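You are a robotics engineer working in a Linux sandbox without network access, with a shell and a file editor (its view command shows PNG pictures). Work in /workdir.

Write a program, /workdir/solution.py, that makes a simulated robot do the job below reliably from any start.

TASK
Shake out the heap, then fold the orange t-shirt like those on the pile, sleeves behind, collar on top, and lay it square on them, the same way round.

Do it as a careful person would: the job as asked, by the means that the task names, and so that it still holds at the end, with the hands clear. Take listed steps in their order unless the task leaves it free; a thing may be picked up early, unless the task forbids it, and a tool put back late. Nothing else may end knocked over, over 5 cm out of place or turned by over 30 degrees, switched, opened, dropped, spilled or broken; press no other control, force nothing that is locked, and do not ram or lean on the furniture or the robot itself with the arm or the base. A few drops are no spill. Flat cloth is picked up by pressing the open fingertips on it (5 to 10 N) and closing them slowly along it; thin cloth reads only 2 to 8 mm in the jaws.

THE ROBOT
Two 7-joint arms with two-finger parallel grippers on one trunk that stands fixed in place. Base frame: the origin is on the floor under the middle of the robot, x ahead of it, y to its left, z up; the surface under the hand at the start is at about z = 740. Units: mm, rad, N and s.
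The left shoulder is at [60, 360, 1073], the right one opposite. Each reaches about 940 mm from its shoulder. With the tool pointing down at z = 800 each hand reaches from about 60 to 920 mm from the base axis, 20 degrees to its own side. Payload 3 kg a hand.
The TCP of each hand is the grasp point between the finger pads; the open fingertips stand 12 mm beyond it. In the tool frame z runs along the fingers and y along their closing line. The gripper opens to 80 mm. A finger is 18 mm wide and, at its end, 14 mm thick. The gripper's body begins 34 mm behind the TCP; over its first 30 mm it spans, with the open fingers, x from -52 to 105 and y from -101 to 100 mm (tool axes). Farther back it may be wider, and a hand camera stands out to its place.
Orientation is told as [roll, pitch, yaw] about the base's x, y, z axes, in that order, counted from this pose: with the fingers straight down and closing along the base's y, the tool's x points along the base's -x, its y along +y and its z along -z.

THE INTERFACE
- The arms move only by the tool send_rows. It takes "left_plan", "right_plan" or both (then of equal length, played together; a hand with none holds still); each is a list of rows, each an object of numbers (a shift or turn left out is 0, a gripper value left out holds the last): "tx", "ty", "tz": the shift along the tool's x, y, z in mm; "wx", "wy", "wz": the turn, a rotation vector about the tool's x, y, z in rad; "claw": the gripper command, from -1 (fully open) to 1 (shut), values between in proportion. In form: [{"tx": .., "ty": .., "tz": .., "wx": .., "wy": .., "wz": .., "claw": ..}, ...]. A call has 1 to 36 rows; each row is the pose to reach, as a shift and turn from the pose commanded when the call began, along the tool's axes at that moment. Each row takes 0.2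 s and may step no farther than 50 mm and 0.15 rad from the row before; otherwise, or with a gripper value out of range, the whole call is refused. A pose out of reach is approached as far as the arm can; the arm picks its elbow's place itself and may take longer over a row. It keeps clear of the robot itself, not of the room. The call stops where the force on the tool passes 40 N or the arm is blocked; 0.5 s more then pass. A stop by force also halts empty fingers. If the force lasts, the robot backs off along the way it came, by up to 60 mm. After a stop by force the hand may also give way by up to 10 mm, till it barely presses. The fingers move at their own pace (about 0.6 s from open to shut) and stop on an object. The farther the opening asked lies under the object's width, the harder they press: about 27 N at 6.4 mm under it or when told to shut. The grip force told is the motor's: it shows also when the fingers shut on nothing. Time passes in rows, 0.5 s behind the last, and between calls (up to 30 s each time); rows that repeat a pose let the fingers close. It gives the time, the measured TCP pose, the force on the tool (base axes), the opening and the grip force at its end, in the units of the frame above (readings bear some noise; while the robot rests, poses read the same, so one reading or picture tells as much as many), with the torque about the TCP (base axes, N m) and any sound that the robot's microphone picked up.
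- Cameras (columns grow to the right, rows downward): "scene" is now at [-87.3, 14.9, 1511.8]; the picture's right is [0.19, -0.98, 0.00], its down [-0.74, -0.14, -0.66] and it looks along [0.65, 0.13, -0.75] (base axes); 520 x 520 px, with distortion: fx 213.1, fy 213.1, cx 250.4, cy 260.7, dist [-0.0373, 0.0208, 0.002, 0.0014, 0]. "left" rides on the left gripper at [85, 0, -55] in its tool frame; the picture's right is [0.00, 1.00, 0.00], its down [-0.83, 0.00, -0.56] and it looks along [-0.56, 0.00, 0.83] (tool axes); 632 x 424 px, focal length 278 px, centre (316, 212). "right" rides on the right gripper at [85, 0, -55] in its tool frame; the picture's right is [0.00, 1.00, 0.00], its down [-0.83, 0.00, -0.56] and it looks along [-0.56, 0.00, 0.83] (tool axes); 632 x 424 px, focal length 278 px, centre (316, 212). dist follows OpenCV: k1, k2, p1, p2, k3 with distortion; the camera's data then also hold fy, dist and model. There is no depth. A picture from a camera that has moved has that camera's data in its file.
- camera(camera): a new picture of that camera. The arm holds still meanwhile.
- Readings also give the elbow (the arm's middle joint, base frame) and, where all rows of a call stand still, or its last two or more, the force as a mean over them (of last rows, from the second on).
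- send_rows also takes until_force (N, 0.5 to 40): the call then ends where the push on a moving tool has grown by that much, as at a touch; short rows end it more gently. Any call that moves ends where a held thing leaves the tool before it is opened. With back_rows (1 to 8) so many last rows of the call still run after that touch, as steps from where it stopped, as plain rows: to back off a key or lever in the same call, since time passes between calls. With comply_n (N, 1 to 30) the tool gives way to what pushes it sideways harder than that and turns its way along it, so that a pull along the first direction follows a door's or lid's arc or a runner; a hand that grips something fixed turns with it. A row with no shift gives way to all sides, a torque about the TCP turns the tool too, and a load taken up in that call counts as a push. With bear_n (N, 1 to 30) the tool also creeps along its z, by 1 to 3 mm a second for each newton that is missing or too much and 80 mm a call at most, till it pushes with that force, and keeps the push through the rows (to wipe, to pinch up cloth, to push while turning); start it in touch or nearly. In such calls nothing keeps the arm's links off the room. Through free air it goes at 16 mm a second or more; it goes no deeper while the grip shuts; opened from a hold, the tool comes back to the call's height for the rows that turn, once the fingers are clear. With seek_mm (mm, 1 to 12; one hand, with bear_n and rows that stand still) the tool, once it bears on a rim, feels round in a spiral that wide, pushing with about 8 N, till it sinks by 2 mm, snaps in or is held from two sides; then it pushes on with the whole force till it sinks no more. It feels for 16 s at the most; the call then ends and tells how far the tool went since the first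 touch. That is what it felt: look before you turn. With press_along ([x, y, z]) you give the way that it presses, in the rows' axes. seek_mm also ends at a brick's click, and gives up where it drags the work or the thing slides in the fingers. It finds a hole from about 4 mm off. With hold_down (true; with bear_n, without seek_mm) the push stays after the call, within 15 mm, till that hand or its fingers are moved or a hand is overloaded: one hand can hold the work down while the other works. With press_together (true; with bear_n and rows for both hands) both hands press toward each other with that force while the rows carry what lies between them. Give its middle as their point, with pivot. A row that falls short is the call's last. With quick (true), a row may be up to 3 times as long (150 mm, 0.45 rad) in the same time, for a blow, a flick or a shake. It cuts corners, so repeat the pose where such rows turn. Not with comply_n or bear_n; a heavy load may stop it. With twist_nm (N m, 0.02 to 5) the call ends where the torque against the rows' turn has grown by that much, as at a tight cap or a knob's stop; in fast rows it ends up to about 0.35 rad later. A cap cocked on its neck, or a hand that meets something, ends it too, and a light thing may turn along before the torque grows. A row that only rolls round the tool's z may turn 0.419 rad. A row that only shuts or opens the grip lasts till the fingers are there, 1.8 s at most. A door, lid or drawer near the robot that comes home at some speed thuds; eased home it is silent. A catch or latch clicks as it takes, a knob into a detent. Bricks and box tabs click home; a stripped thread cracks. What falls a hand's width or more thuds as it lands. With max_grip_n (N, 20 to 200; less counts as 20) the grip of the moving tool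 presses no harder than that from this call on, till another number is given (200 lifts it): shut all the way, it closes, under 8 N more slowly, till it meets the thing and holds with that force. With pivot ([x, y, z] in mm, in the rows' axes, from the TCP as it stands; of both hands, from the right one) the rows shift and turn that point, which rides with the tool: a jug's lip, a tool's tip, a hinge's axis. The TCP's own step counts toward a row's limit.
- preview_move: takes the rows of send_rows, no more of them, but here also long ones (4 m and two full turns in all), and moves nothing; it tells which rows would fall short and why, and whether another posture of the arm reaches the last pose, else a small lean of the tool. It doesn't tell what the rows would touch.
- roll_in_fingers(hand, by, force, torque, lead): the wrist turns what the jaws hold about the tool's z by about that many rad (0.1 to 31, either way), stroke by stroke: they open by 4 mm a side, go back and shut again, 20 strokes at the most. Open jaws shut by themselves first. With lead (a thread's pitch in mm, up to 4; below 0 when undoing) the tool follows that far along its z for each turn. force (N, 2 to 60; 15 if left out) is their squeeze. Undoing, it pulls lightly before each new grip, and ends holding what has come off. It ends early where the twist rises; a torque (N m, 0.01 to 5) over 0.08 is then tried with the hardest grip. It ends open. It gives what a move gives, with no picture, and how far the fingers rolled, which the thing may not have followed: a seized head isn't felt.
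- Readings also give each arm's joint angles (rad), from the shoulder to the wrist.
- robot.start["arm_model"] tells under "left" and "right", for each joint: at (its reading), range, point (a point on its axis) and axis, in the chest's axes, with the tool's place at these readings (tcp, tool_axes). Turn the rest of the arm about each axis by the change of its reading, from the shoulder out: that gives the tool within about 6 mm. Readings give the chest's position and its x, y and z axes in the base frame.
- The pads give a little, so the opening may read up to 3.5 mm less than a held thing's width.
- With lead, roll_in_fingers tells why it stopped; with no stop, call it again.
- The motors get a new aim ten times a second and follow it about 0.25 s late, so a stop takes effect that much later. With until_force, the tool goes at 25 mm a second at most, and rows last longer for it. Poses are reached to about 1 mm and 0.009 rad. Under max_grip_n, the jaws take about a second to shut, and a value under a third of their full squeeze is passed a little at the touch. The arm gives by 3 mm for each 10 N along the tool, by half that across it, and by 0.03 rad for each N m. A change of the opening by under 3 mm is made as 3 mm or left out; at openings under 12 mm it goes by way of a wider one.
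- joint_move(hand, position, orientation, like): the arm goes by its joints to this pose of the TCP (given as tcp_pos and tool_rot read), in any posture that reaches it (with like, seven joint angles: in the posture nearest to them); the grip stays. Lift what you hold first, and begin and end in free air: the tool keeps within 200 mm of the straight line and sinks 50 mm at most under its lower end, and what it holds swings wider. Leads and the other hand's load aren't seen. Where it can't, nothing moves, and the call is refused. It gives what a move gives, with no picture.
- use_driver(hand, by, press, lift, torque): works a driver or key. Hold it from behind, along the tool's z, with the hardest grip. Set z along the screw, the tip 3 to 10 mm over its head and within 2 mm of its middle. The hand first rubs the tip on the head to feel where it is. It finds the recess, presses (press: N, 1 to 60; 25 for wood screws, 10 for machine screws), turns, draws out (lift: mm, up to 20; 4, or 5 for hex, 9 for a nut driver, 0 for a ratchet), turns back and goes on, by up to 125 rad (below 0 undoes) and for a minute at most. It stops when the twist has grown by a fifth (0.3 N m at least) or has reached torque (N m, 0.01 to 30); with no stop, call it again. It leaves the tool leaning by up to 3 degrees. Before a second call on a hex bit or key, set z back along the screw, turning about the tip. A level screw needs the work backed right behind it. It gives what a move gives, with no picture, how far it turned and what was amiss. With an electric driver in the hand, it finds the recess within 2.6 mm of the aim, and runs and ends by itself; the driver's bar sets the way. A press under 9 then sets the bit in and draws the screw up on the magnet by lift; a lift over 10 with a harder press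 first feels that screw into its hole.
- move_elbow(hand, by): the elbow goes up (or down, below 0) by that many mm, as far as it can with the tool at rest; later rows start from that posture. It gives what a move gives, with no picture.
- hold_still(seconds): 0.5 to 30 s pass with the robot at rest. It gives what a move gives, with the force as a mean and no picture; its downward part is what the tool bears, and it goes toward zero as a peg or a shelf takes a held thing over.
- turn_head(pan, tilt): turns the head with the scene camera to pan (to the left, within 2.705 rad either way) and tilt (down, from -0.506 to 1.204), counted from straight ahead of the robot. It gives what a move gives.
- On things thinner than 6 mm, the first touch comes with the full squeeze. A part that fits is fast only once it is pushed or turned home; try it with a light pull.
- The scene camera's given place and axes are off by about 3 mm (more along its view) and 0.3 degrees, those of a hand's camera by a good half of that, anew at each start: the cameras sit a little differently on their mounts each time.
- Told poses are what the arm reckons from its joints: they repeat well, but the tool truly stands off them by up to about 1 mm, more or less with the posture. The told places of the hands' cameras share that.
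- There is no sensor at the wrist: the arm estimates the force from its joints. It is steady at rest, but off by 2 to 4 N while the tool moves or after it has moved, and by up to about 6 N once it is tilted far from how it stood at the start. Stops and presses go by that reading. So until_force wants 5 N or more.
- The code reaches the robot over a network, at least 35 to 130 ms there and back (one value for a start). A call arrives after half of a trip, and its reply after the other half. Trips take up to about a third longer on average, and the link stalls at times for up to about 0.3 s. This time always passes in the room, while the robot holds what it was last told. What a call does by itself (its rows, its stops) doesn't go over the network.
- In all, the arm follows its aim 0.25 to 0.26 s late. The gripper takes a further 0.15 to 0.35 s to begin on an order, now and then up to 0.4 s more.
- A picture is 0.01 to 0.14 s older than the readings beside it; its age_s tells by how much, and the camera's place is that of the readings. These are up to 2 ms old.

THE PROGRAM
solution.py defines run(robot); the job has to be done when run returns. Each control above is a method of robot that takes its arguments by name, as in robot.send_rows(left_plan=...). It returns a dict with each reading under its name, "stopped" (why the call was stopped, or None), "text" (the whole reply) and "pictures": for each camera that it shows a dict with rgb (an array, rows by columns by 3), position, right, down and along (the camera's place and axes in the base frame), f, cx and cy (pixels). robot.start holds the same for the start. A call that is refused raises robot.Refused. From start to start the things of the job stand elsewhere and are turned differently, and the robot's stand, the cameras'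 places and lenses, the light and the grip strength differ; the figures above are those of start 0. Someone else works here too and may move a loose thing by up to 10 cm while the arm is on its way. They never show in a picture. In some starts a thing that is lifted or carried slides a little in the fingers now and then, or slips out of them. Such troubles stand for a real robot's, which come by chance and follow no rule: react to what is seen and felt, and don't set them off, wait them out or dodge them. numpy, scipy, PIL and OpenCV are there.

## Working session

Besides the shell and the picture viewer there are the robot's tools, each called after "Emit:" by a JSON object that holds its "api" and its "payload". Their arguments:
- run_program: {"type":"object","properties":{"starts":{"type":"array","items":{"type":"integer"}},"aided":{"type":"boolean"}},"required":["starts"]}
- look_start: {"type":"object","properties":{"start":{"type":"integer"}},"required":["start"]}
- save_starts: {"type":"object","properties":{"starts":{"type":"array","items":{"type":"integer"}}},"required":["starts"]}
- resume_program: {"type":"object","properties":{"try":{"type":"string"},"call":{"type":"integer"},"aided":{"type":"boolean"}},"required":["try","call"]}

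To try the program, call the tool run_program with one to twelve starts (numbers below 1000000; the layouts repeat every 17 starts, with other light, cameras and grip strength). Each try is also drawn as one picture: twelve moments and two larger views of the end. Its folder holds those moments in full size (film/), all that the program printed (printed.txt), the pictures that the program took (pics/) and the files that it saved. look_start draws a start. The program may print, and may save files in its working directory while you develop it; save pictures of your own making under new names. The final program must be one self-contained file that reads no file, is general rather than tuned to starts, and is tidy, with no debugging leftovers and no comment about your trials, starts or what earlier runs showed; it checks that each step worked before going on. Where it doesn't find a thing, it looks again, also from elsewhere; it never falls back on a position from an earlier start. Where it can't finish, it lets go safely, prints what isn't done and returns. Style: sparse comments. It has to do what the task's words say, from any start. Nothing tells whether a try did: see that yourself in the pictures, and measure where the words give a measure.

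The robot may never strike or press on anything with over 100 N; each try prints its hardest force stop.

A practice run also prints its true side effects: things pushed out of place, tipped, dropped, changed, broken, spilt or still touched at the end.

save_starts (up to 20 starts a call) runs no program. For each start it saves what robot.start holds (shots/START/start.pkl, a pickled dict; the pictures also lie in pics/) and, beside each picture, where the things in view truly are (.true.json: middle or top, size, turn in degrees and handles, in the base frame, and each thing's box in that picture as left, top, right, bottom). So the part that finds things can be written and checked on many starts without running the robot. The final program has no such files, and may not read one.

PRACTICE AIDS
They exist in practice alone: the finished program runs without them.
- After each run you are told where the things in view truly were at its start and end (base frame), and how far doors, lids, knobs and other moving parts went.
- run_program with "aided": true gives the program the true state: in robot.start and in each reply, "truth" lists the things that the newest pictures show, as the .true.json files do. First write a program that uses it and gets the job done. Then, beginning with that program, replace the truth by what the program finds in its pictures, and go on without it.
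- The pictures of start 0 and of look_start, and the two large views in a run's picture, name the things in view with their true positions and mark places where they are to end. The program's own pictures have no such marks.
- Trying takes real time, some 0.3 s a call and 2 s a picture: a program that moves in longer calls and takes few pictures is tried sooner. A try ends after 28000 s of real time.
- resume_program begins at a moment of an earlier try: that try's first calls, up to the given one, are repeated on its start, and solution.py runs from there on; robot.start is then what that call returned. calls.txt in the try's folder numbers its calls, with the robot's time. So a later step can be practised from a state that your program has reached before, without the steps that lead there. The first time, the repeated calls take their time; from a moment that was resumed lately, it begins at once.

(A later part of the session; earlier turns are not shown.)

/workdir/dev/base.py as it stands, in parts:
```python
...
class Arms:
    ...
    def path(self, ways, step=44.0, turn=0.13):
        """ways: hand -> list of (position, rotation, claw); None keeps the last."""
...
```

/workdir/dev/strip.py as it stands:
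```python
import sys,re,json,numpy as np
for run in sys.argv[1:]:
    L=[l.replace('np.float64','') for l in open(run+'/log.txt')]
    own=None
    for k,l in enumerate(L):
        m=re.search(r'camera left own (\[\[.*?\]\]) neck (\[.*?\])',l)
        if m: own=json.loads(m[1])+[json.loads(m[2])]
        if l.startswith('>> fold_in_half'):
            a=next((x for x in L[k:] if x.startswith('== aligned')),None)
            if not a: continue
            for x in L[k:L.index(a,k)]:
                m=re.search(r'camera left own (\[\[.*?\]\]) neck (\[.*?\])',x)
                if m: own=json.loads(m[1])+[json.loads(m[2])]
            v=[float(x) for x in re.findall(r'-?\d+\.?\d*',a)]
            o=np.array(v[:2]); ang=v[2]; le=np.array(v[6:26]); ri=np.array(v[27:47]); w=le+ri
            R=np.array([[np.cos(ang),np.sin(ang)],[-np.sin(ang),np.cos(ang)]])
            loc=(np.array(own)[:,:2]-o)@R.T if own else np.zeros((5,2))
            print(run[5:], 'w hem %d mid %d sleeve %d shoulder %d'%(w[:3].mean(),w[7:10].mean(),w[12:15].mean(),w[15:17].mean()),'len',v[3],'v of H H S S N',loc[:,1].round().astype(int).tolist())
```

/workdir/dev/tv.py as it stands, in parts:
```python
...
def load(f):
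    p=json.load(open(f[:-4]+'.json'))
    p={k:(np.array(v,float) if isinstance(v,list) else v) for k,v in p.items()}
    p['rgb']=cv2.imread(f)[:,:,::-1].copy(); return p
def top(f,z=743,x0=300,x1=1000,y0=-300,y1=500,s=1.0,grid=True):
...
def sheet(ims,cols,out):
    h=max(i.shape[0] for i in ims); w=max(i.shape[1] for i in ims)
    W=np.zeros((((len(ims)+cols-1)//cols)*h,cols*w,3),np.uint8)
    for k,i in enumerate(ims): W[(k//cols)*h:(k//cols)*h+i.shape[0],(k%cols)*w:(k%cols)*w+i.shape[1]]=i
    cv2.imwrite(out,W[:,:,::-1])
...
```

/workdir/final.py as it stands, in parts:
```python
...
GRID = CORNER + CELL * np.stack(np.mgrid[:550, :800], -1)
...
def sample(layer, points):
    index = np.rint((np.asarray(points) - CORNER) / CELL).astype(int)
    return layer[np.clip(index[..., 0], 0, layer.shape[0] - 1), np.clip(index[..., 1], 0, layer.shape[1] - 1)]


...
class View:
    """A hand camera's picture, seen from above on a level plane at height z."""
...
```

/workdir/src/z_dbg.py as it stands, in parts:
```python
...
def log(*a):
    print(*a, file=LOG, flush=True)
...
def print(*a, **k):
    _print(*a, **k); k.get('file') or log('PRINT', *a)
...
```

View /workdir/v/st.png

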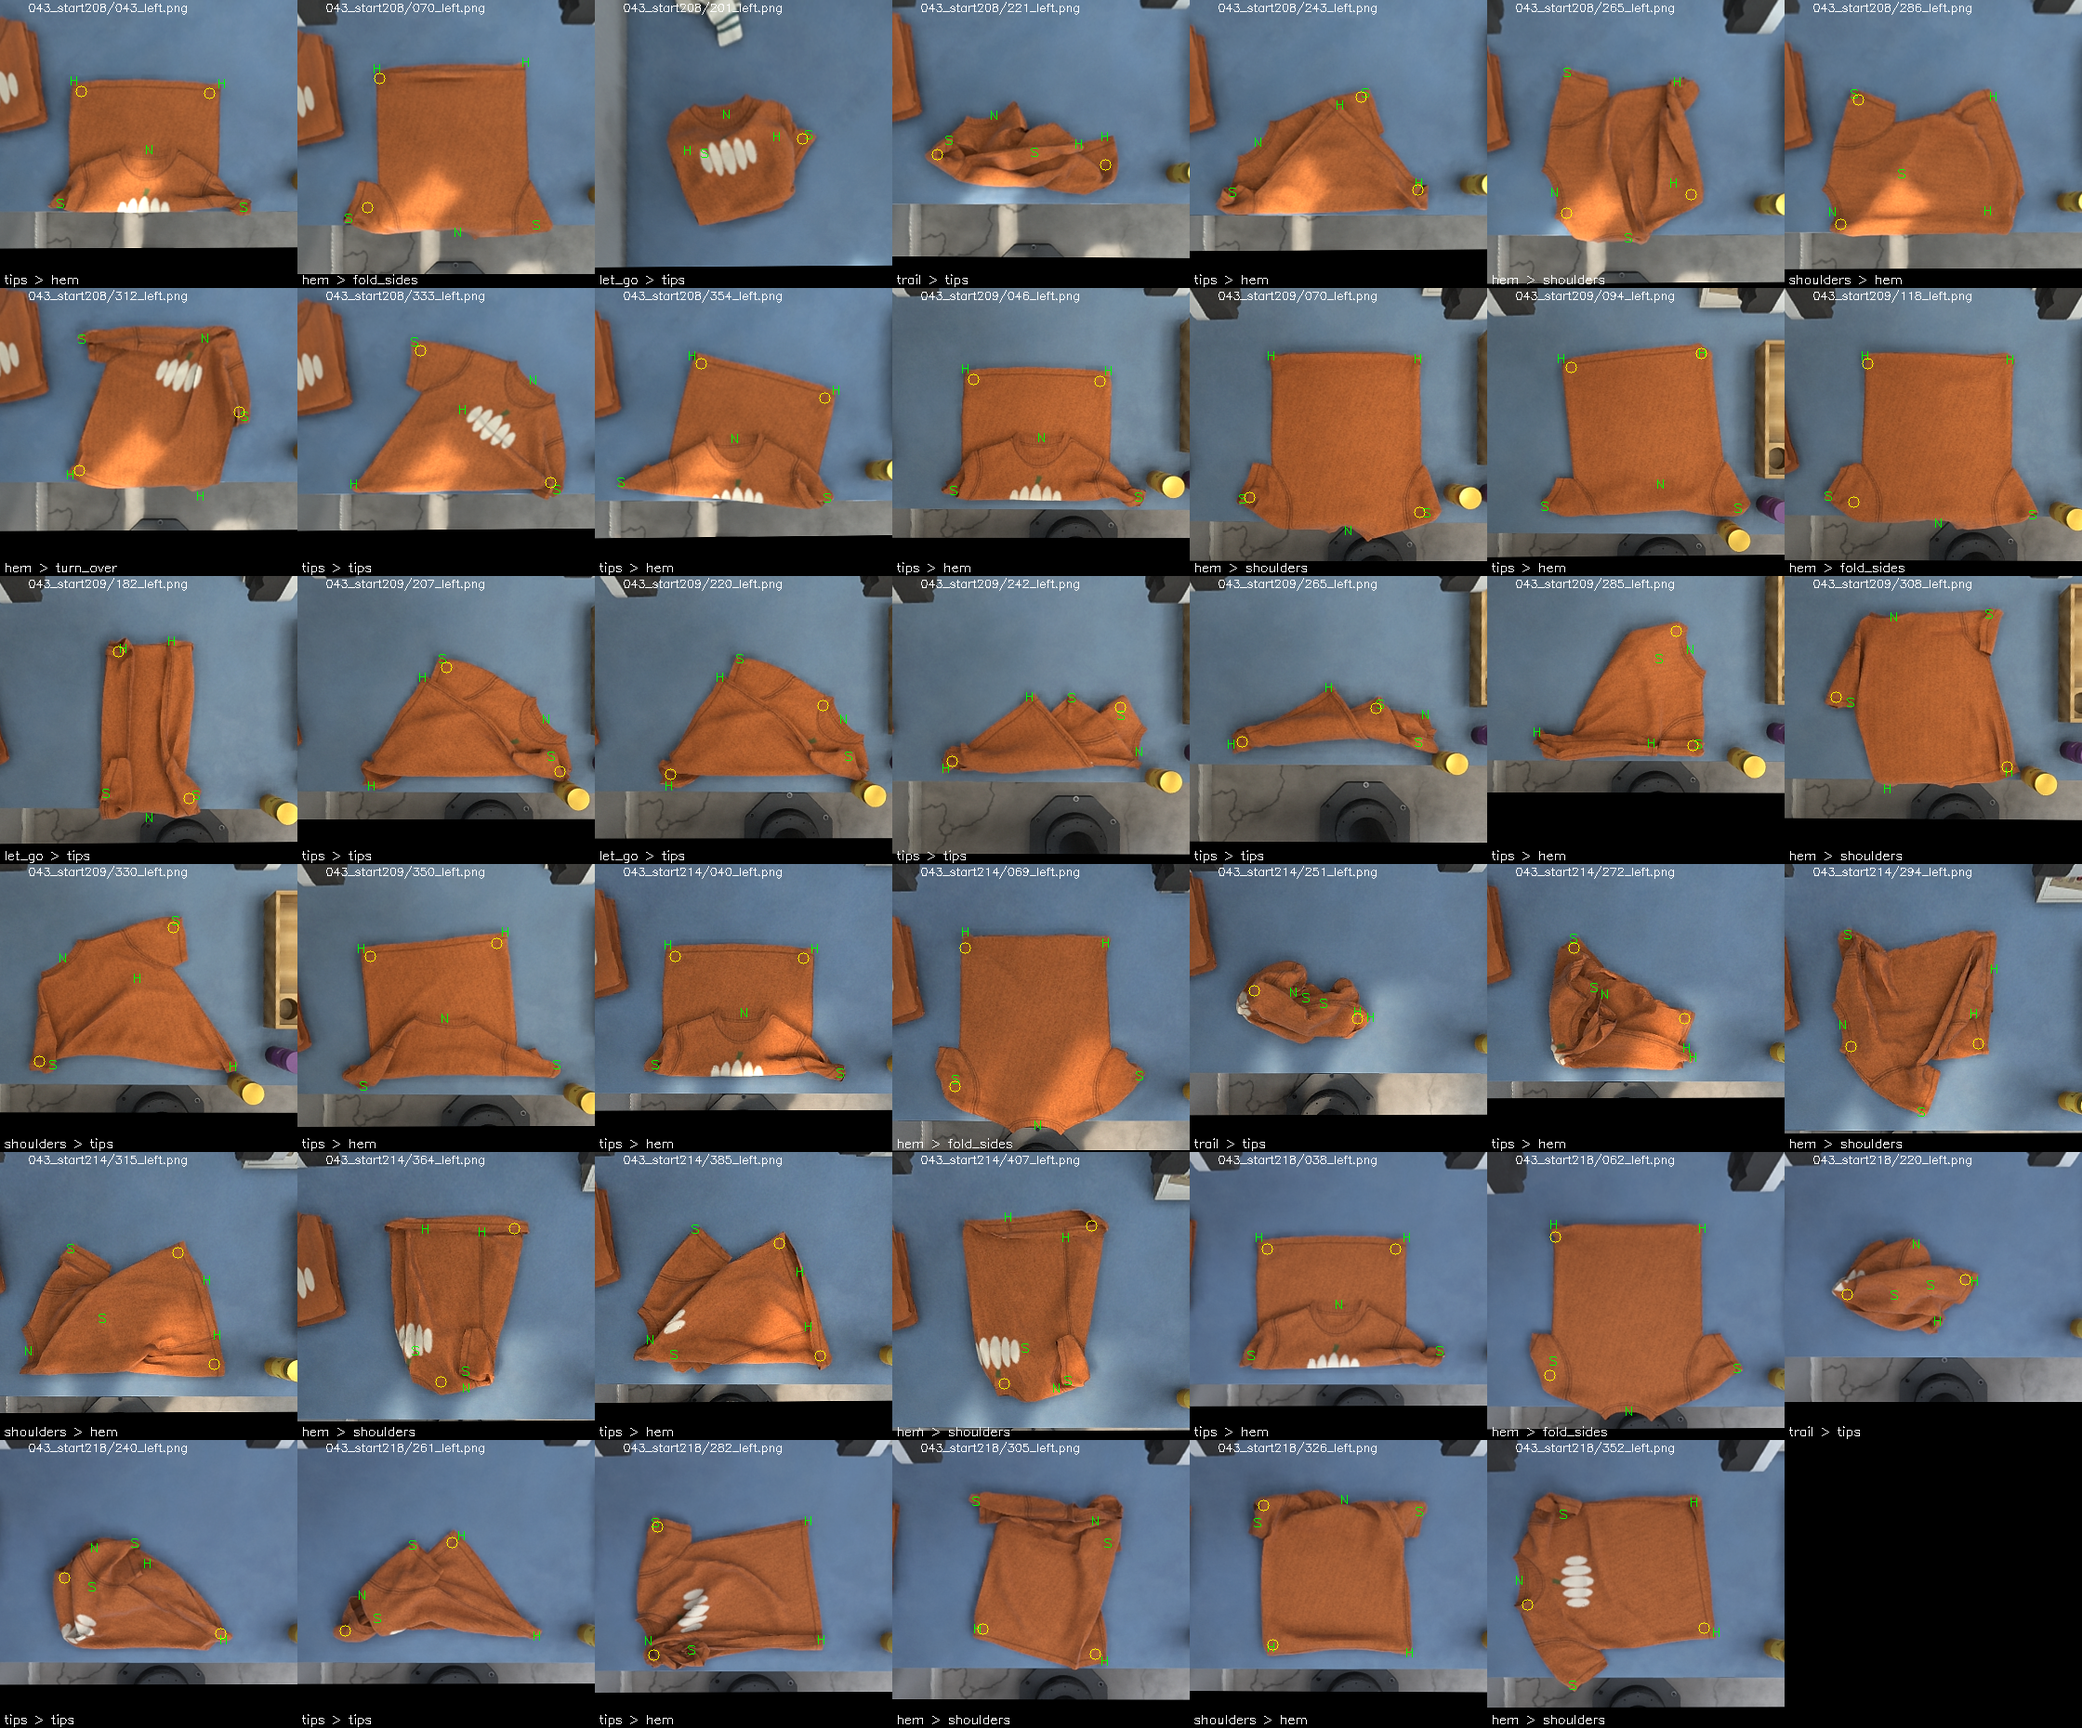

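```bash
cd /workdir; python3 dev/pk.py v/out.png 6 runs/042_start*; python3 dev/strip.py runs/042_start* runs/043_start*; diff runs/042_start171/solution.py runs/043_start204/solution.py
```

```text
042_start171 w hem 184 mid 172 sleeve 160 shoulder 160 len -425.0 v of H H S S N [40, -32, -27, 26, -11]
042_start174 w hem 173 mid 178 sleeve 171 shoulder 177 len -377.0 v of H H S S N [39, -26, -74, 45, -14]
042_start176 w hem 184 mid 183 sleeve 161 shoulder 175 len -366.0 v of H H S S N [49, -47, -65, 31, -1]
042_start177 w hem 183 mid 176 sleeve 167 shoulder 168 len -426.0 v of H H S S N [31, -47, -31, 49, -8]
042_start178 w hem 181 mid 186 sleeve 180 shoulder 182 len -372.0 v of H H S S N [47, -59, -57, 41, -18]
042_start180 w hem 181 mid 181 sleeve 172 shoulder 169 len -427.0 v of H H S S N [38, -55, -49, 52, 0]
042_start182 w hem 169 mid 168 sleeve 164 shoulder 164 len -416.0 v of H H S S N [34, -35, -34, 60, 0]
042_start183 w hem 174 mid 170 sleeve 164 shoulder 162 len -425.0 v of H H S S N [35, -32, -32, 34, -11]
042_start185 w hem 178 mid 177 sleeve 164 shoulder 163 len -362.0 v of H H S S N [40, -46, -32, 43, -2]
042_start186 w hem 173 mid 171 sleeve 162 shoulder 165 len -416.0 v of H H S S N [41, -40, -55, 45, -11]
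043_start204 w hem 180 mid 185 sleeve 183 shoulder 184 len -422.0 v of H H S S N [39, -50, -52, 53, -5]
043_start205 w hem 179 mid 177 sleeve 170 shoulder 172 len -403.0 v of H H S S N [54, -59, -36, 43, 0]
043_start205 w hem 182 mid 187 sleeve 186 shoulder 186 len -419.0 v of H H S S N [33, -38, -42, 62, 0]
043_start206 w hem 186 mid 192 sleeve 185 shoulder 185 len -371.0 v of H H S S N [44, -53, -66, 43, -5]
043_start207 w hem 178 mid 182 sleeve 181 shoulder 183 len -412.0 v of H H S S N [44, -48, -67, 65, 2]
043_start208 w hem 185 mid 198 sleeve 199 shoulder 212 len -365.0 v of H H S S N [38, -41, -102, 59, -3]
043_start211 w hem 172 mid 176 sleeve 175 shoulder 179 len -406.0 v of H H S S N [42, -45, -56, 75, -5]
043_start213 w hem 186 mid 196 sleeve 190 shoulder 191 len -370.0 v of H H S S N [45, -40, -62, 58, 0]
043_start214 w hem 175 mid 180 sleeve 181 shoulder 187 len -418.0 v of H H S S N [37, -49, -62, 83, -6]
043_start217 w hem 170 mid 181 sleeve 180 shoulder 183 len -422.0 v of H H S S N [32, -39, -52, 68, -6]
043_start218 w hem 181 mid 180 sleeve 178 shoulder 180 len -418.0 v of H H S S N [41, -47, -61, 60, 0]
043_start220 w hem 170 mid 184 sleeve 182 shoulder 183 len -420.0 v of H H S S N [31, -35, -67, 55, -7]
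541,543d540
<     def off_edge(self, point):
<         return np.array([max(point[0], self.edge + 22), point[1]])
< 
606a604
>         cramp = 415 - np.linalg.norm(places + axes.at(-92, 63) - SHOULDER["left"][:2], axis=1)
608c606
<                 + 3 * np.maximum(0, 25 - gap) + 0.2 * np.maximum(0, reach - 800) + 3 * np.maximum(0, reach - 850))
---
>                 + 3 * np.maximum(0, [25 - gap, reach - 850, cramp]).sum(0) + 0.2 * np.maximum(0, reach - 800))
615a614
> PATIENCE = 1300.0  # seconds after which the job is not begun anew
680c679,681
<         for attempt in range(6):
---
>         for attempt in range(8):
>             if self.arms.now["clock"] > PATIENCE:
>                 break
692,693c693,695
<                 print("starting over:", why)
<                 self.let_go()
---
>                 print("setback:", why)
>                 with contextlib.suppress(Setback):
>                     self.let_go()
801c803
<     def pinch(self, grips, hover, opening, force=7.0):
---
>     def pinch(self, grips, hover, opening, force=7.0, rows=6):
812c814
<         shares = np.linspace(0, 1, 7)[1:]
---
>         shares = np.arange(1, rows + 1) / rows
891c893,895
<                 elif fresh and not after_hem:
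---
>                 elif after_hem:
>                     steps.insert(0, (self.spread_by_shoulders,))
>                 elif fresh:
960,963c964,965
<         """Take two far-apart tips, rather not those that were held last."""
<         pairs = [pair for pair in itertools.combinations(shape.tips, 2) if np.linalg.norm(pair[0] - pair[1]) > 190]
<         pairs.sort(key=lambda pair: 170 * self.held_before(pair).sum() - np.linalg.norm(pair[0] - pair[1]))
<         for pair in pairs[:12]:
---
>         pairs = [np.array(pair) for pair in itertools.combinations(shape.tips, 2) if math.dist(*pair) > 190]
>         for pair in sorted(pairs, key=self.promise, reverse=True)[:12]:
965c967
<                 return self.spread_loosely(shared([self.room.off_edge(shape.inset(tip, 25)) for tip in pair]))
---
>                 return self.spread_loosely(shared(self.behind(shape, pair)))
967a970,986
>     def spread_by_shoulders(self, shape):
>         tips = [max(shape.tips, key=lambda tip: SIDE[hand] * tip[1] - 0.45 * tip[0]) for hand in HANDS]
>         self.spread_loosely(shared(self.behind(shape, tips)))
> 
>     def behind(self, shape, tips):
>         """Points to pinch: a little inside the tips, and clear of the table's edge."""
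>         return [np.maximum(shape.inset(tip, 25), (self.room.edge + 22, -np.inf)) for tip in tips]
> 
>     def promise(self, tips):
>         """True corners of the shirt lie far apart, and they hung low when it was last held up."""
>         hung = 0.0
>         if len(self.last_held) == 2:
>             first, second = self.last_held
>             hung = np.abs(Frame(first, heading(second - first)).local(tips)[:, 1]).sum()
>         misses = sum(math.dist(tip, old[:2]) < 80 for tip in tips for old in self.failed)
>         return math.dist(*tips) + 0.45 * hung - 170 * self.held_before(tips).all() - 60 * misses
> 
1002c1021
<         for point in [self.room.off_edge(shape.inset(tip, 30)) for tip in tips] + [shape.centre]:
---
>         for point in self.behind(shape, tips) + [shape.centre]:
1079c1098
<         """Fold each side in, with the opposite edge as the guide; the right shoulder, which will trail, a little farther."""
---
>         """Fold each side in, with the opposite edge as the guide; the hem's end, which ends underneath, a little farther."""
1081c1100
<         for side, depth, sleeve_z, taper in ((1, 220, TABLE + 31, 0.0), (-1, 360, TABLE + 44, 0.015)):
---
>         for side, depth, sleeve_z in ((1, 220, TABLE + 31), (-1, 360, TABLE + 44)):
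1088c1107
<                 if excess.max() < 15 and excess.min() > -24:
---
>                 if excess.max() < 17 and excess.min() > -24:
1095c1114
<                 crease = Frame(frame.at(0.0, side * (half + 5)), frame.angle + side * (QUARTER + taper))
---
>                 crease = Frame(frame.at(0.0, side * (half + 3)), frame.angle + side * (QUARTER - 0.02))
1121c1140
<         for _ in range(3):
---
>         for attempt in range(3):
1123c1142
<             shirt = self.folded(frame)
---
>             shirt = self.folded(frame, attempt)
1127c1146
<             if self.succeeds(functools.partial(self.draw, shirt)):
---
>             if self.succeeds(functools.partial(self.draw, shirt, attempt)):
1141,1142c1160,1161
<     def folded(self, frame):
<         """The folded shirt on the table, given roughly the frame at its fold."""
---
>     def folded(self, frame, pinches):
>         """The folded shirt on the table, given roughly the frame at its fold; failed pinches leave dents in it."""
1150c1169
<         if not (np.all(np.abs(reach - pile.width / 2) < 17) and abs(length - pile.length) < 22):
---
>         if not (np.all(np.abs(reach - pile.width / 2) < 18 + 8 * pinches) and abs(length - pile.length) < 22):
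1169c1188
<             shirt = self.folded(frame)
---
>             shirt = self.folded(frame, attempt)
1185c1204
<     def draw(self, shirt):
---
>     def draw(self, shirt, attempt):
1191,1193c1210,1212
<         u = 112 - shirt.length / 2
<         point = shirt.frame.at(u, shirt.width / 2 - 10)
<         options = self.room.grips("left", point, shirt.frame.angle, 0.0, shirt.frame.axes[1], 40, TOUCH + 6, 0.25, -0.33)
---
>         opening, outward = 42 + 6 * attempt, shirt.frame.axes[1]
>         point = shirt.frame.at(0.0, shirt.width / 2 + 10 - opening / 2)
>         options = self.room.grips("left", point, shirt.frame.angle, 0.0, outward, opening, TOUCH + 6, 0.25, -0.33)
1195,1197c1214,1219
<         self.pinch({"left": grip}, TABLE + 110, 40, 13)
<         self.carry({"left": [placed(grip.closed, grip.closed[:2] + 10 * shirt.frame.axes[1], TABLE + 90)]})
<         behind, aside = target.local(point) - (u, 0)
---
>         self.pinch({"left": grip}, TABLE + 110, opening, 13, 10)
>         self.carry({"left": [placed(grip.closed, grip.closed[:2] + 10 * outward, TABLE + 80)]})
>         if arms.width("left") < 5.6 - 0.8 * attempt:
>             self.carry({"left": [placed(grip.pose, z=TOUCH + 16)]}, step=20)
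>             raise Setback("not all layers are in the fingers")
>         behind, aside = target.local(point)
1199c1221
<         end = pose(target.at(u, shirt.width / 2 - 40), top + 70, target.angle, roll=0.5)
---
>         end = pose(target.at(0.0, shirt.width / 2 - 45), top + 70, target.angle, roll=0.5)
1201,1202c1223,1224
<         self.carry({"left": [pose(target.at(u + steer, -160), top + 84, target.angle, roll=-0.1),
<                              pose(target.at(u, -30), top + 84, target.angle), end]}, step=20)
---
>         self.carry({"left": [pose(target.at(steer, -160), top + 84, target.angle, roll=-0.1),
>                              pose(target.at(0.0, -30), top + 84, target.angle), end]}, step=20)
1204c1226
<         arms.go({"left": [placed(end, z=top + 150), pose(target.at(u, -30), top + 170, target.angle)]})
---
>         arms.go({"left": [placed(end, z=top + 150), pose(target.at(0.0, -30), top + 170, target.angle)]})
1224c1246
<         if blob is None or seen_area < 0.8 * area or abs(wrap(seen.angle - pile.frame.angle, math.pi)) > 0.22:
---
>         if blob is None or seen_area < 0.7 * area or abs(wrap(seen.angle - pile.frame.angle, math.pi)) > 0.22:
1226,1228c1248,1249
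<         top_shirt = Frame(pile.frame.at(0.0, 5), pile.frame.angle)  # it is drawn along a little
<         offset = np.abs(top_shirt.local(seen.origin) - shirt.frame.local(motif.origin)).max()
<         return offset, (np.abs(top_shirt.local(GRID[blob])) - (pile.length / 2, pile.width / 2)).max()
---
>         offset = np.abs(pile.frame.local(seen.origin) - shirt.frame.local(motif.origin)).max()
>         return offset, (np.abs(pile.frame.local(GRID[blob])) - (pile.length / 2, pile.width / 2)).max()
1294c1315
< for _n in 'survey shake_out spread_by_tips spread_by_hem turn_over fetch fetch_from_pile turn_face_up draw press fold_sides fold_in_half stack let_go trail'.split(): _wrap(Job, _n)
---
> for _n in 'survey shake_out spread_by_tips spread_by_shoulders spread_by_hem turn_over fetch fetch_from_pile turn_face_up draw press fold_sides fold_in_half stack let_go trail'.split(): _wrap(Job, _n)
1315,1329c1336
< LIMIT[0] = 400
< def main(robot):
<     job = Job(robot)
<     try:
<         job.survey()
<         while True:
<             try:
<                 frame = job.fold_in_half(job.fold_sides(job.shake_out()))
<                 break
<             except Setback as why:
<                 print("starting over:", why); job.let_go()
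<         LIMIT[0] += 60
<         job.stack(frame, 0); print('done')
<     except Setback as why:
<         print('setback', why)
---
> LIMIT[0] = 640
```

View /workdir/v/out.png

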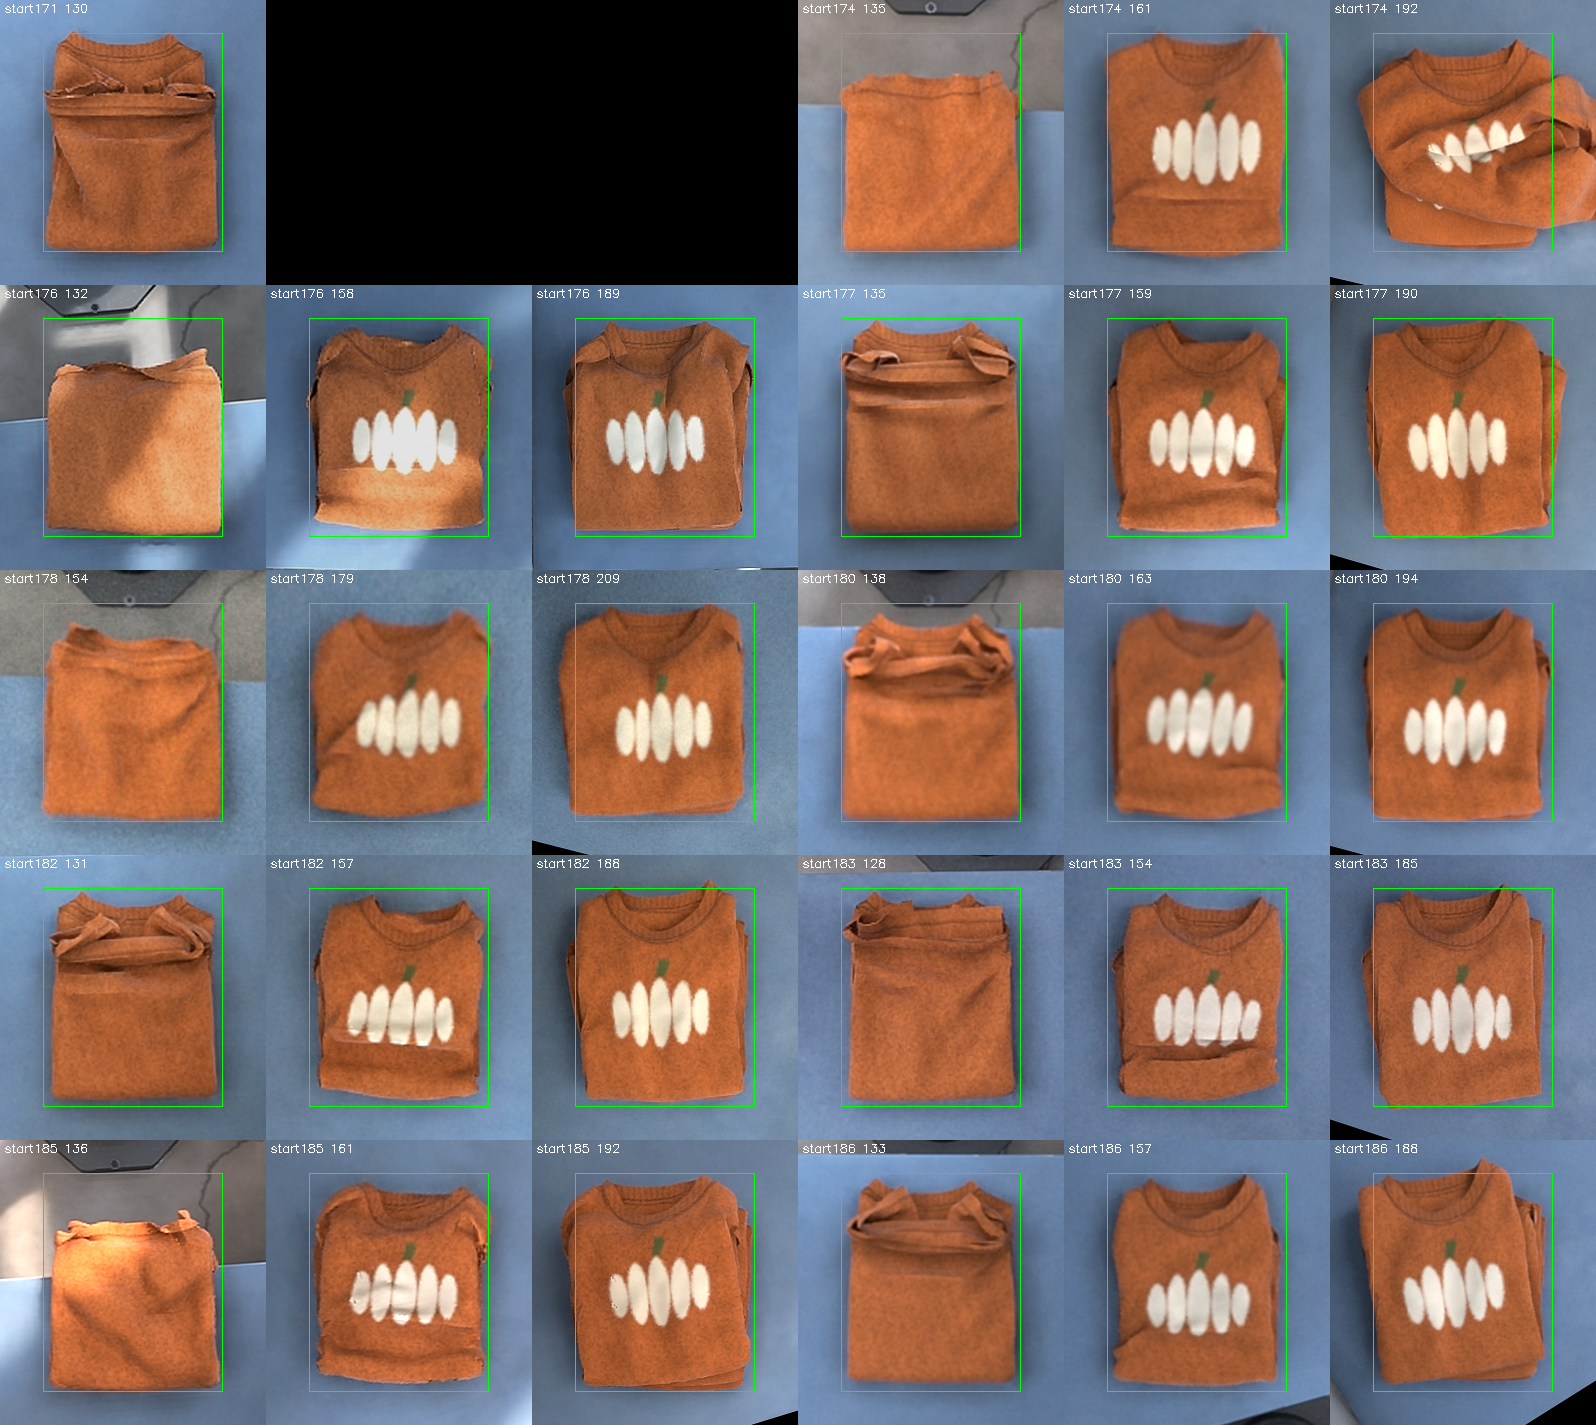

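```bash
cd /workdir; cat > dev/sides.py <<'E'
# flat, after left fold, after right fold, for each run
import sys,glob,re,json,numpy as np,cv2
sys.path.insert(0,'/workdir/dev')
from tv import top,sheet
ims=[];s=0.62
for run in sys.argv[3:]:
    fs=sorted(glob.glob(run+'/pics/*left.png'))[1:]; n=0; on=False; last=None; own=None; row=[]
    for l in open(run+'/log.txt'):
        l=l.replace('np.float64','')
        if ' camera left' in l[:20]:
            n+=1; m=re.search(r'own (\[\[.*?\]\]) neck (\[.*?\])',l); own=m and json.loads(m[1])+[json.loads(m[2])]
        if l.startswith('>> fold_sides'): on=True
        if l.startswith('>> stack') or l.startswith('PRINT setback'):
            if on: break
        if on and l.startswith('== aligned') and last!=n:
            last=n; v=[float(x) for x in re.findall(r'-?\d+\.?\d*',l)]
            if not row: x1,y1=v[0]+30,v[1]+260
            im=top(fs[n-1],745,x1-490,x1,y1-520,y1,s,False); q=lambda p:(int((y1-p[1])*s),int((x1-p[0])*s))
            for k,p in enumerate(own or []): cv2.putText(im,'HHSSN'[k],(q(p)[0]-4,q(p)[1]+4),0,0.4,(0,255,0),1)
            row.append(im)
        if on and l.startswith('== choose') and row:
            for g in re.findall(r"': \((\[.*?\])",l): cv2.circle(row[-1],q(json.loads(g)),6,(255,255,0),1)
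    ims+=row
sheet(ims,int(sys.argv[2]),sys.argv[1])
E
python3 dev/sides.py v/out.png 6 runs/043_start{206,208,213,204,209,214,218,220}; grep -n -B14 -A3 "stopped in row 4" runs/043_start209/log.txt | sed 's/np.float64//g' | cut -c1-260
```

```text
243-169 send_rows  t=335.4 real=2180 l:[480, 300, 1060] y0.00 p-0.01 w80.0 g0 Fz0 Ey307 q0.5 r:[439, -340, 1080] y-0.00 p-0.00 w80.0 g0 Fz0 Ey-314 q0.3 
244-170 joint_move {'hand': 'left'} t=336.9 real=2183 l:[480, 300, 1060] y-0.00 p-0.01 w80.0 g0 Fz1 Ey365 q0.0 r:[439, -340, 1080] y0.00 p-0.00 w80.0 g0 Fz0 Ey-314 q0.3 
245-171 joint_move {'hand': 'right'} t=338.1 real=2184 l:[480, 300, 1060] y-0.00 p-0.01 w80.0 g0 Fz0 Ey365 q0.0 r:[439, -340, 1080] y0.00 p-0.00 w80.0 g0 Fz-1 Ey-364 q0.0 
246-172 send_rows  t=339.9 real=2186 l:[620, 129, 1179] y0.00 p0.34 w80.0 g0 Fz1 Ey299 q0.1 r:[440, -340, 1081] y0.00 p-0.00 w80.0 g0 Fz0 Ey-364 q0.0 
247-173 camera left own [[408, 327, 751], [642, 217, 749], [472, -62, 751], [681, 173, 745]] neck [552, -50, 742] open 0.53 top 777.0
248-174 camera scene own [[408, 327, 751], [642, 217, 749], [472, -62, 751], [681, 173, 745]] neck [552, -50, 742] open 0.53 top 777.0
249-== hems (0, [])
250->> spread_by_tips
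251-== layout (([733, 165], 0.0), 'edge', 396.0, 'wall', 784.0)
252-   preview {'l': [-2.31, 0.0], 'r': [0.83, 0.3]} every row is in reach
253-== choose {'left': ([663, 163], [-2.31, 0.0], 147), 'right': ([440, -81], [0.83, 0.3], 10)}
254-175 send_rows  t=346.0 real=2195 l:[662, 164, 889] y-2.31 p-0.00 w44.9 g0 Fz1 Ey329 q0.3 r:[439, -81, 890] y0.83 p0.30 w44.9 g0 Fz-1 Ey-286 q0.3 
255-176 camera scene own [[408, 327, 751], [642, 217, 749], [472, -62, 751], [681, 173, 745]] neck [552, -50, 742] open 0.53 top 777.0
256-== newly_covered 0
257:177 send_rows  t=347.4 real=2201 l:[662, 163, 823] y-2.31 p-0.01 w44.9 g0 Fz-0 Ey325 q0.3 r:[441, -80, 825] y0.83 p0.30 w45.2 g0 Fz1 Ey-270 q0.3 stopped in row 4 (right hand): the force on the tool passed its limit at 40 N (the readings are from after the 
258:PRINT trying again: stopped in row 4 (right hand): the force on the tool passed its limit at 40 N (the readings are from after the stop); the commanded pose is now the measured one
259->> let_go
260-178 send_rows  t=348.1 real=2208 l:[662, 163, 825] y-2.31 p-0.00 w44.9 g0 Fz0 Ey325 q0.3 r:[440, -80, 825] y0.83 p0.30 w44.9 g0 Fz1 Ey-270 q0.3 
261-179 send_rows  t=349.5 real=2210 l:[663, 164, 970] y-2.31 p-0.00 w44.9 g0 Fz-0 Ey333 q0.4 r:[440, -80, 825] y0.83 p0.30 w44.9 g0 Fz0 Ey-270 q0.3 
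```

View /workdir/v/out.png

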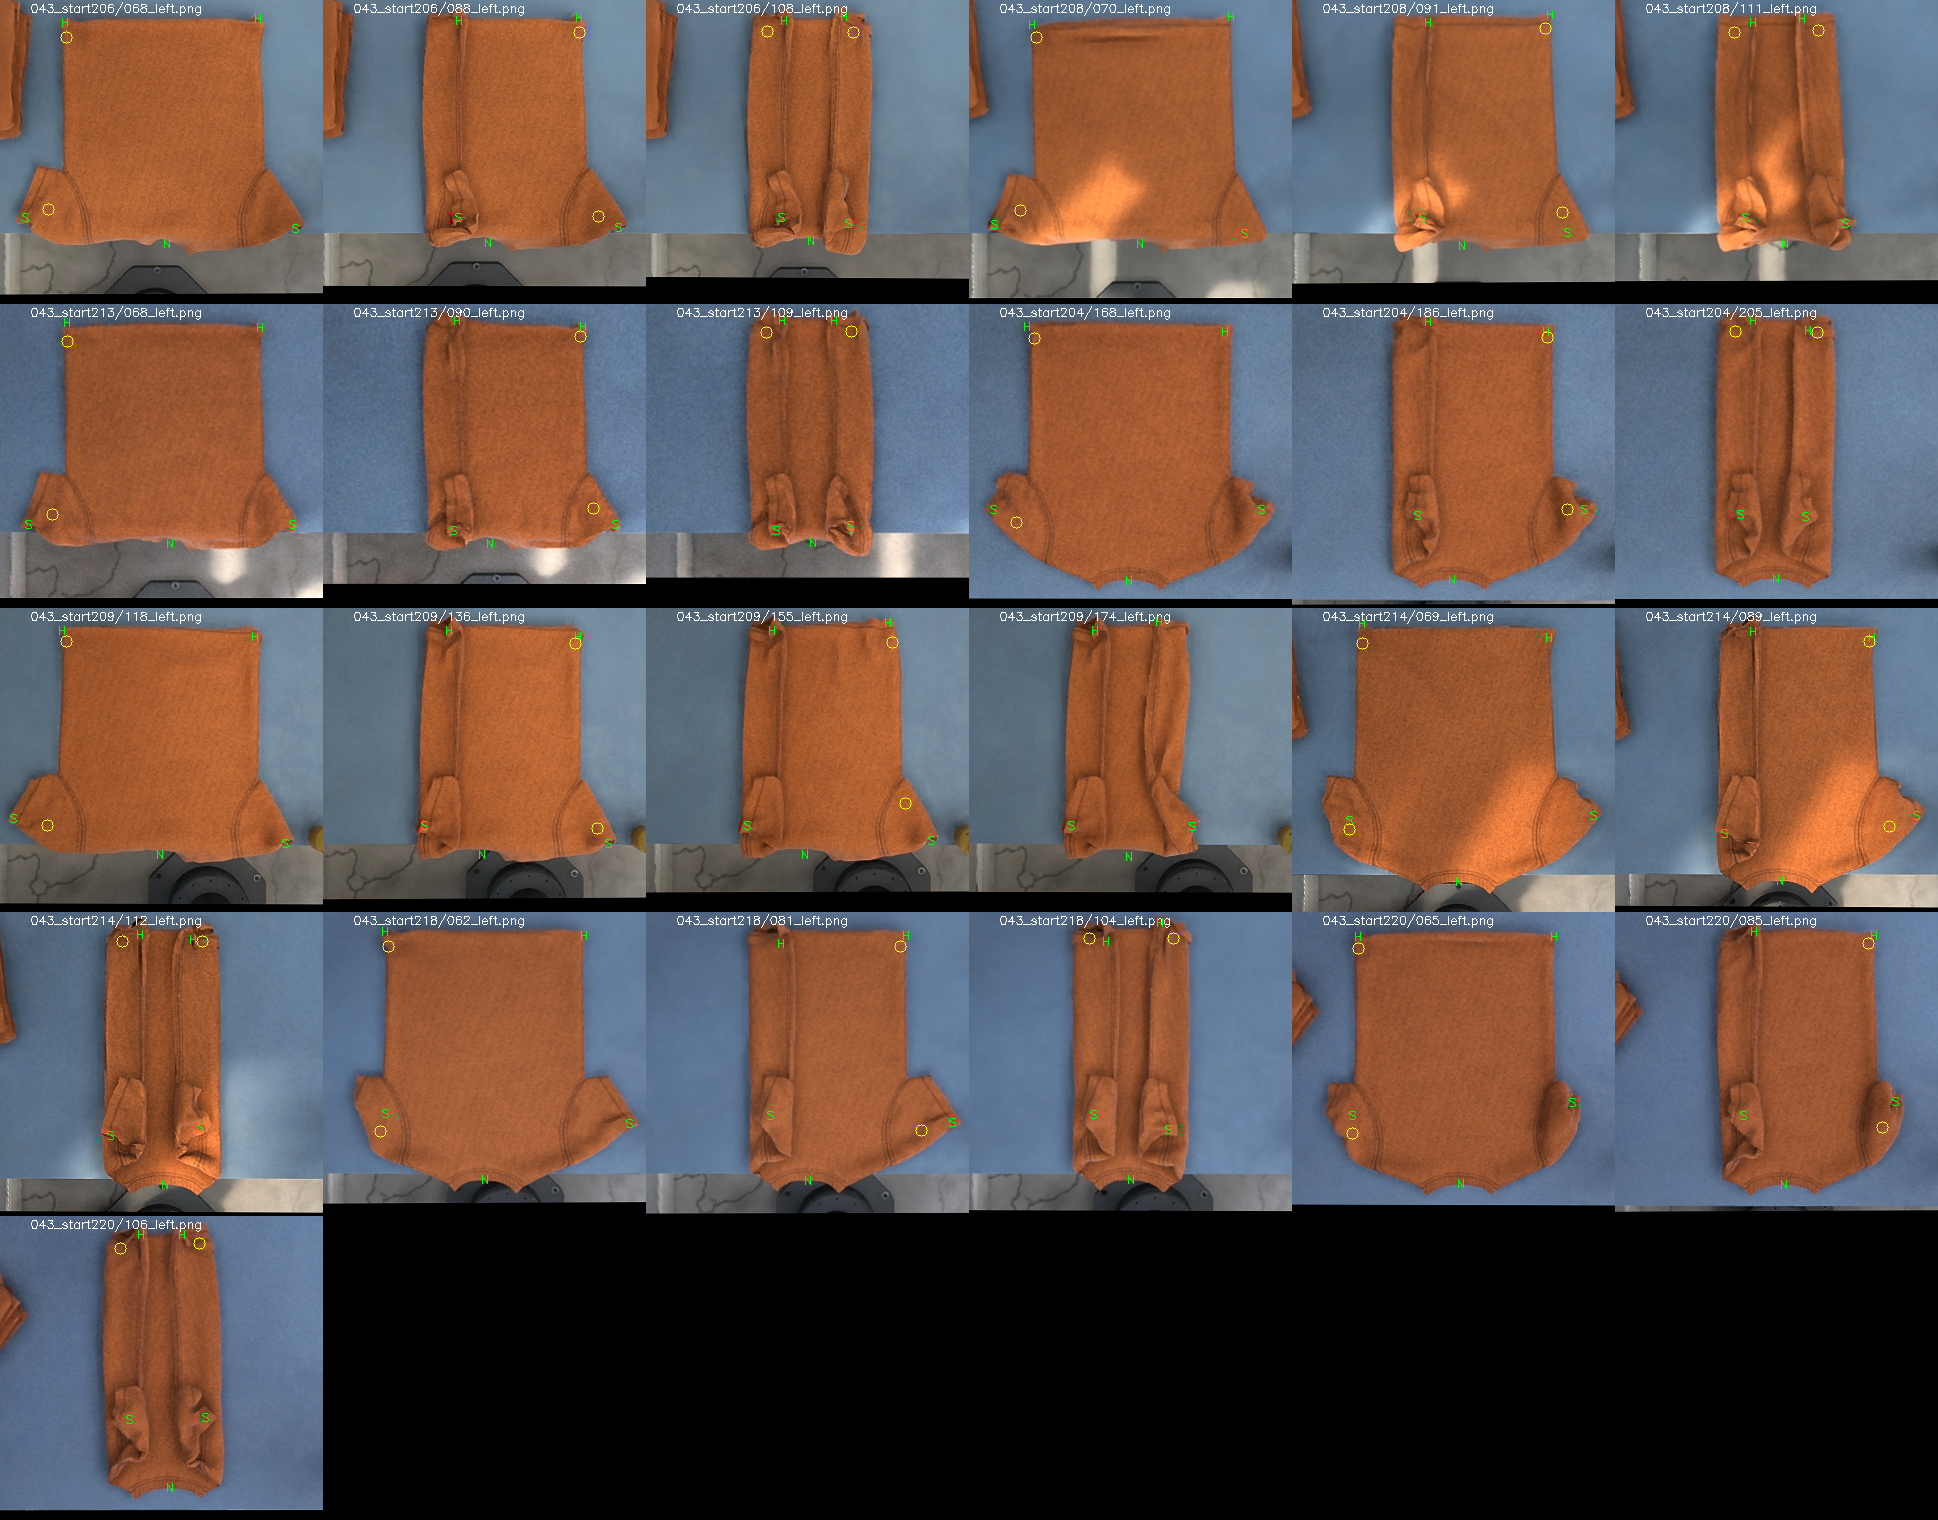

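```bash
cd /workdir; cat dev/tv.py | head -40; cat > dev/jar.py <<'E'
import sys,glob,numpy as np,cv2
sys.path.insert(0,'/workdir/dev'); sys.path.insert(0,'/workdir')
from tv import load,sheet
import final as F
run=sys.argv[1]; fs=sorted(glob.glob(run+'/pics/*left.png'))[1:]
ims=[]
for f in fs:
    k=f.split('/')[-1][:3]
    if k not in sys.argv[2:]: continue
    p=load(f); v=F.View(p,744)
    sl=(slice(100,260),slice(200,380))
    rays=np.dstack([F.GRID,np.full(F.GRID.shape[:2],744)])-v.eye; d=rays@p['along']
    c=(p['cx']+p['f']*(rays@p['right'])/d).astype(np.float32); r=(p['cy']+p['f']*(rays@p['down'])/d).astype(np.float32)
    im=cv2.remap(p['rgb'],c,r,cv2.INTER_LINEAR)
    m=im.copy(); m[v.filled]=(255,0,255)
    for a in (im,m): ims.append(cv2.resize(np.ascontiguousarray(a[sl][::-1,::-1]),None,fx=2.5,fy=2.5,interpolation=cv2.INTER_NEAREST))
    print(k,[ (np.round(F.sample(v.tint,np.array(q)),2).tolist()) for q in ((461,-95),(450,-110),(440,-130),(430,-150),(520,0))])
sheet(ims,4,'v/out.png')
E
python3 dev/jar.py runs/043_start209 046 182 207 220; python3 - <<'E'
import json,glob
for f in sorted(glob.glob('/workdir/shots/10[0-9]/pics/000_scene.true.json'))[7:8]:
    print([(t['name'],t['centre']) for t in json.load(open(f))['things']])
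E
```

```text
import sys, json, numpy as np, cv2
sys.path.insert(0,'/workdir/dev')
from base import project
def load(f):
    p=json.load(open(f[:-4]+'.json'))
    p={k:(np.array(v,float) if isinstance(v,list) else v) for k,v in p.items()}
    p['rgb']=cv2.imread(f)[:,:,::-1].copy(); return p
def top(f,z=743,x0=300,x1=1000,y0=-300,y1=500,s=1.0,grid=True):
    p=load(f)
    X,Y=np.meshgrid(np.arange(x1,x0,-1/s),np.arange(y1,y0,-1/s),indexing='ij')
    uv=project(p,np.stack([X,Y,np.full_like(X,z)],-1)).astype(np.float32)
    im=cv2.remap(p['rgb'],uv[...,0],uv[...,1],cv2.INTER_CUBIC)
    im=np.ascontiguousarray(np.clip(im*(140/np.percentile(p['rgb'],75)),0,255).astype(np.uint8))
    if grid:
        for x in range(int(np.ceil(x0/100))*100,int(x1),100):
            for y in range(int(np.ceil(y0/100))*100,int(y1),100):
                cv2.drawMarker(im,(int((y1-y)*s),int((x1-x)*s)),(255,255,0),cv2.MARKER_CROSS,5)
            cv2.putText(im,str(x),(2,int((x1-x)*s)),0,0.35,(255,255,0))
        for y in range(int(np.ceil(y0/100))*100,int(y1),100): cv2.putText(im,str(y),(int((y1-y)*s),im.shape[0]-3),0,0.35,(255,255,0))
    cv2.putText(im,'/'.join(f.split('/')[-3:]).replace('pics/',''),(30,12),0,0.4,(255,255,255))
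    return im
def sheet(ims,cols,out):
    h=max(i.shape[0] for i in ims); w=max(i.shape[1] for i in ims)
    W=np.zeros((((len(ims)+cols-1)//cols)*h,cols*w,3),np.uint8)
    for k,i in enumerate(ims): W[(k//cols)*h:(k//cols)*h+i.shape[0],(k%cols)*w:(k%cols)*w+i.shape[1]]=i
    cv2.imwrite(out,W[:,:,::-1])
if __name__=='__main__':
    out,cols,s,box=sys.argv[1],int(sys.argv[2]),float(sys.argv[3]),[float(v) for v in sys.argv[4].split(',')]
    sheet([top(f,box[4] if len(box)>4 else 743,*box[:4],s=s) for f in sys.argv[5:]],cols,out)
046 [[0.1899999976158142, -0.6899999976158142], [0.009999999776482582, -0.4099999964237213], [0.15000000596046448, -0.7200000286102295], [0.05999999865889549, -0.23000000417232513], [-0.15000000596046448, 0.2199999988079071]]
182 [[-0.1899999976158142, 0.23999999463558197], [-0.20999999344348907, 0.23000000417232513], [-0.20999999344348907, 0.23999999463558197], [-0.20999999344348907, 0.23999999463558197], [-0.1899999976158142, 0.23000000417232513]]
207 [[0.5799999833106995, -0.5199999809265137], [-0.1599999964237213, 0.20999999344348907], [-0.1899999976158142, 0.23000000417232513], [-0.1899999976158142, 0.23000000417232513], [0.5600000023841858, -0.49000000953674316]]
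220 [[0.5699999928474426, -0.5099999904632568], [-0.1599999964237213, 0.2199999988079071], [-0.20000000298023224, 0.23999999463558197], [-0.1899999976158142, 0.23999999463558197], [0.550000011920929, -0.49000000953674316]]
[('orange t-shirt', [598.0, 320.0, 772.0]), ('folded orange t-shirt', [581.0, 595.0, 771.0]), ('folded orange t-shirt', [583.0, 590.0, 750.0]), ('honey jar', [461.0, -95.0, 777.0]), ('jam jar', [461.0, -171.0, 777.0]), ('pillar candle', [461.0, -247.0, 781.0])]
```

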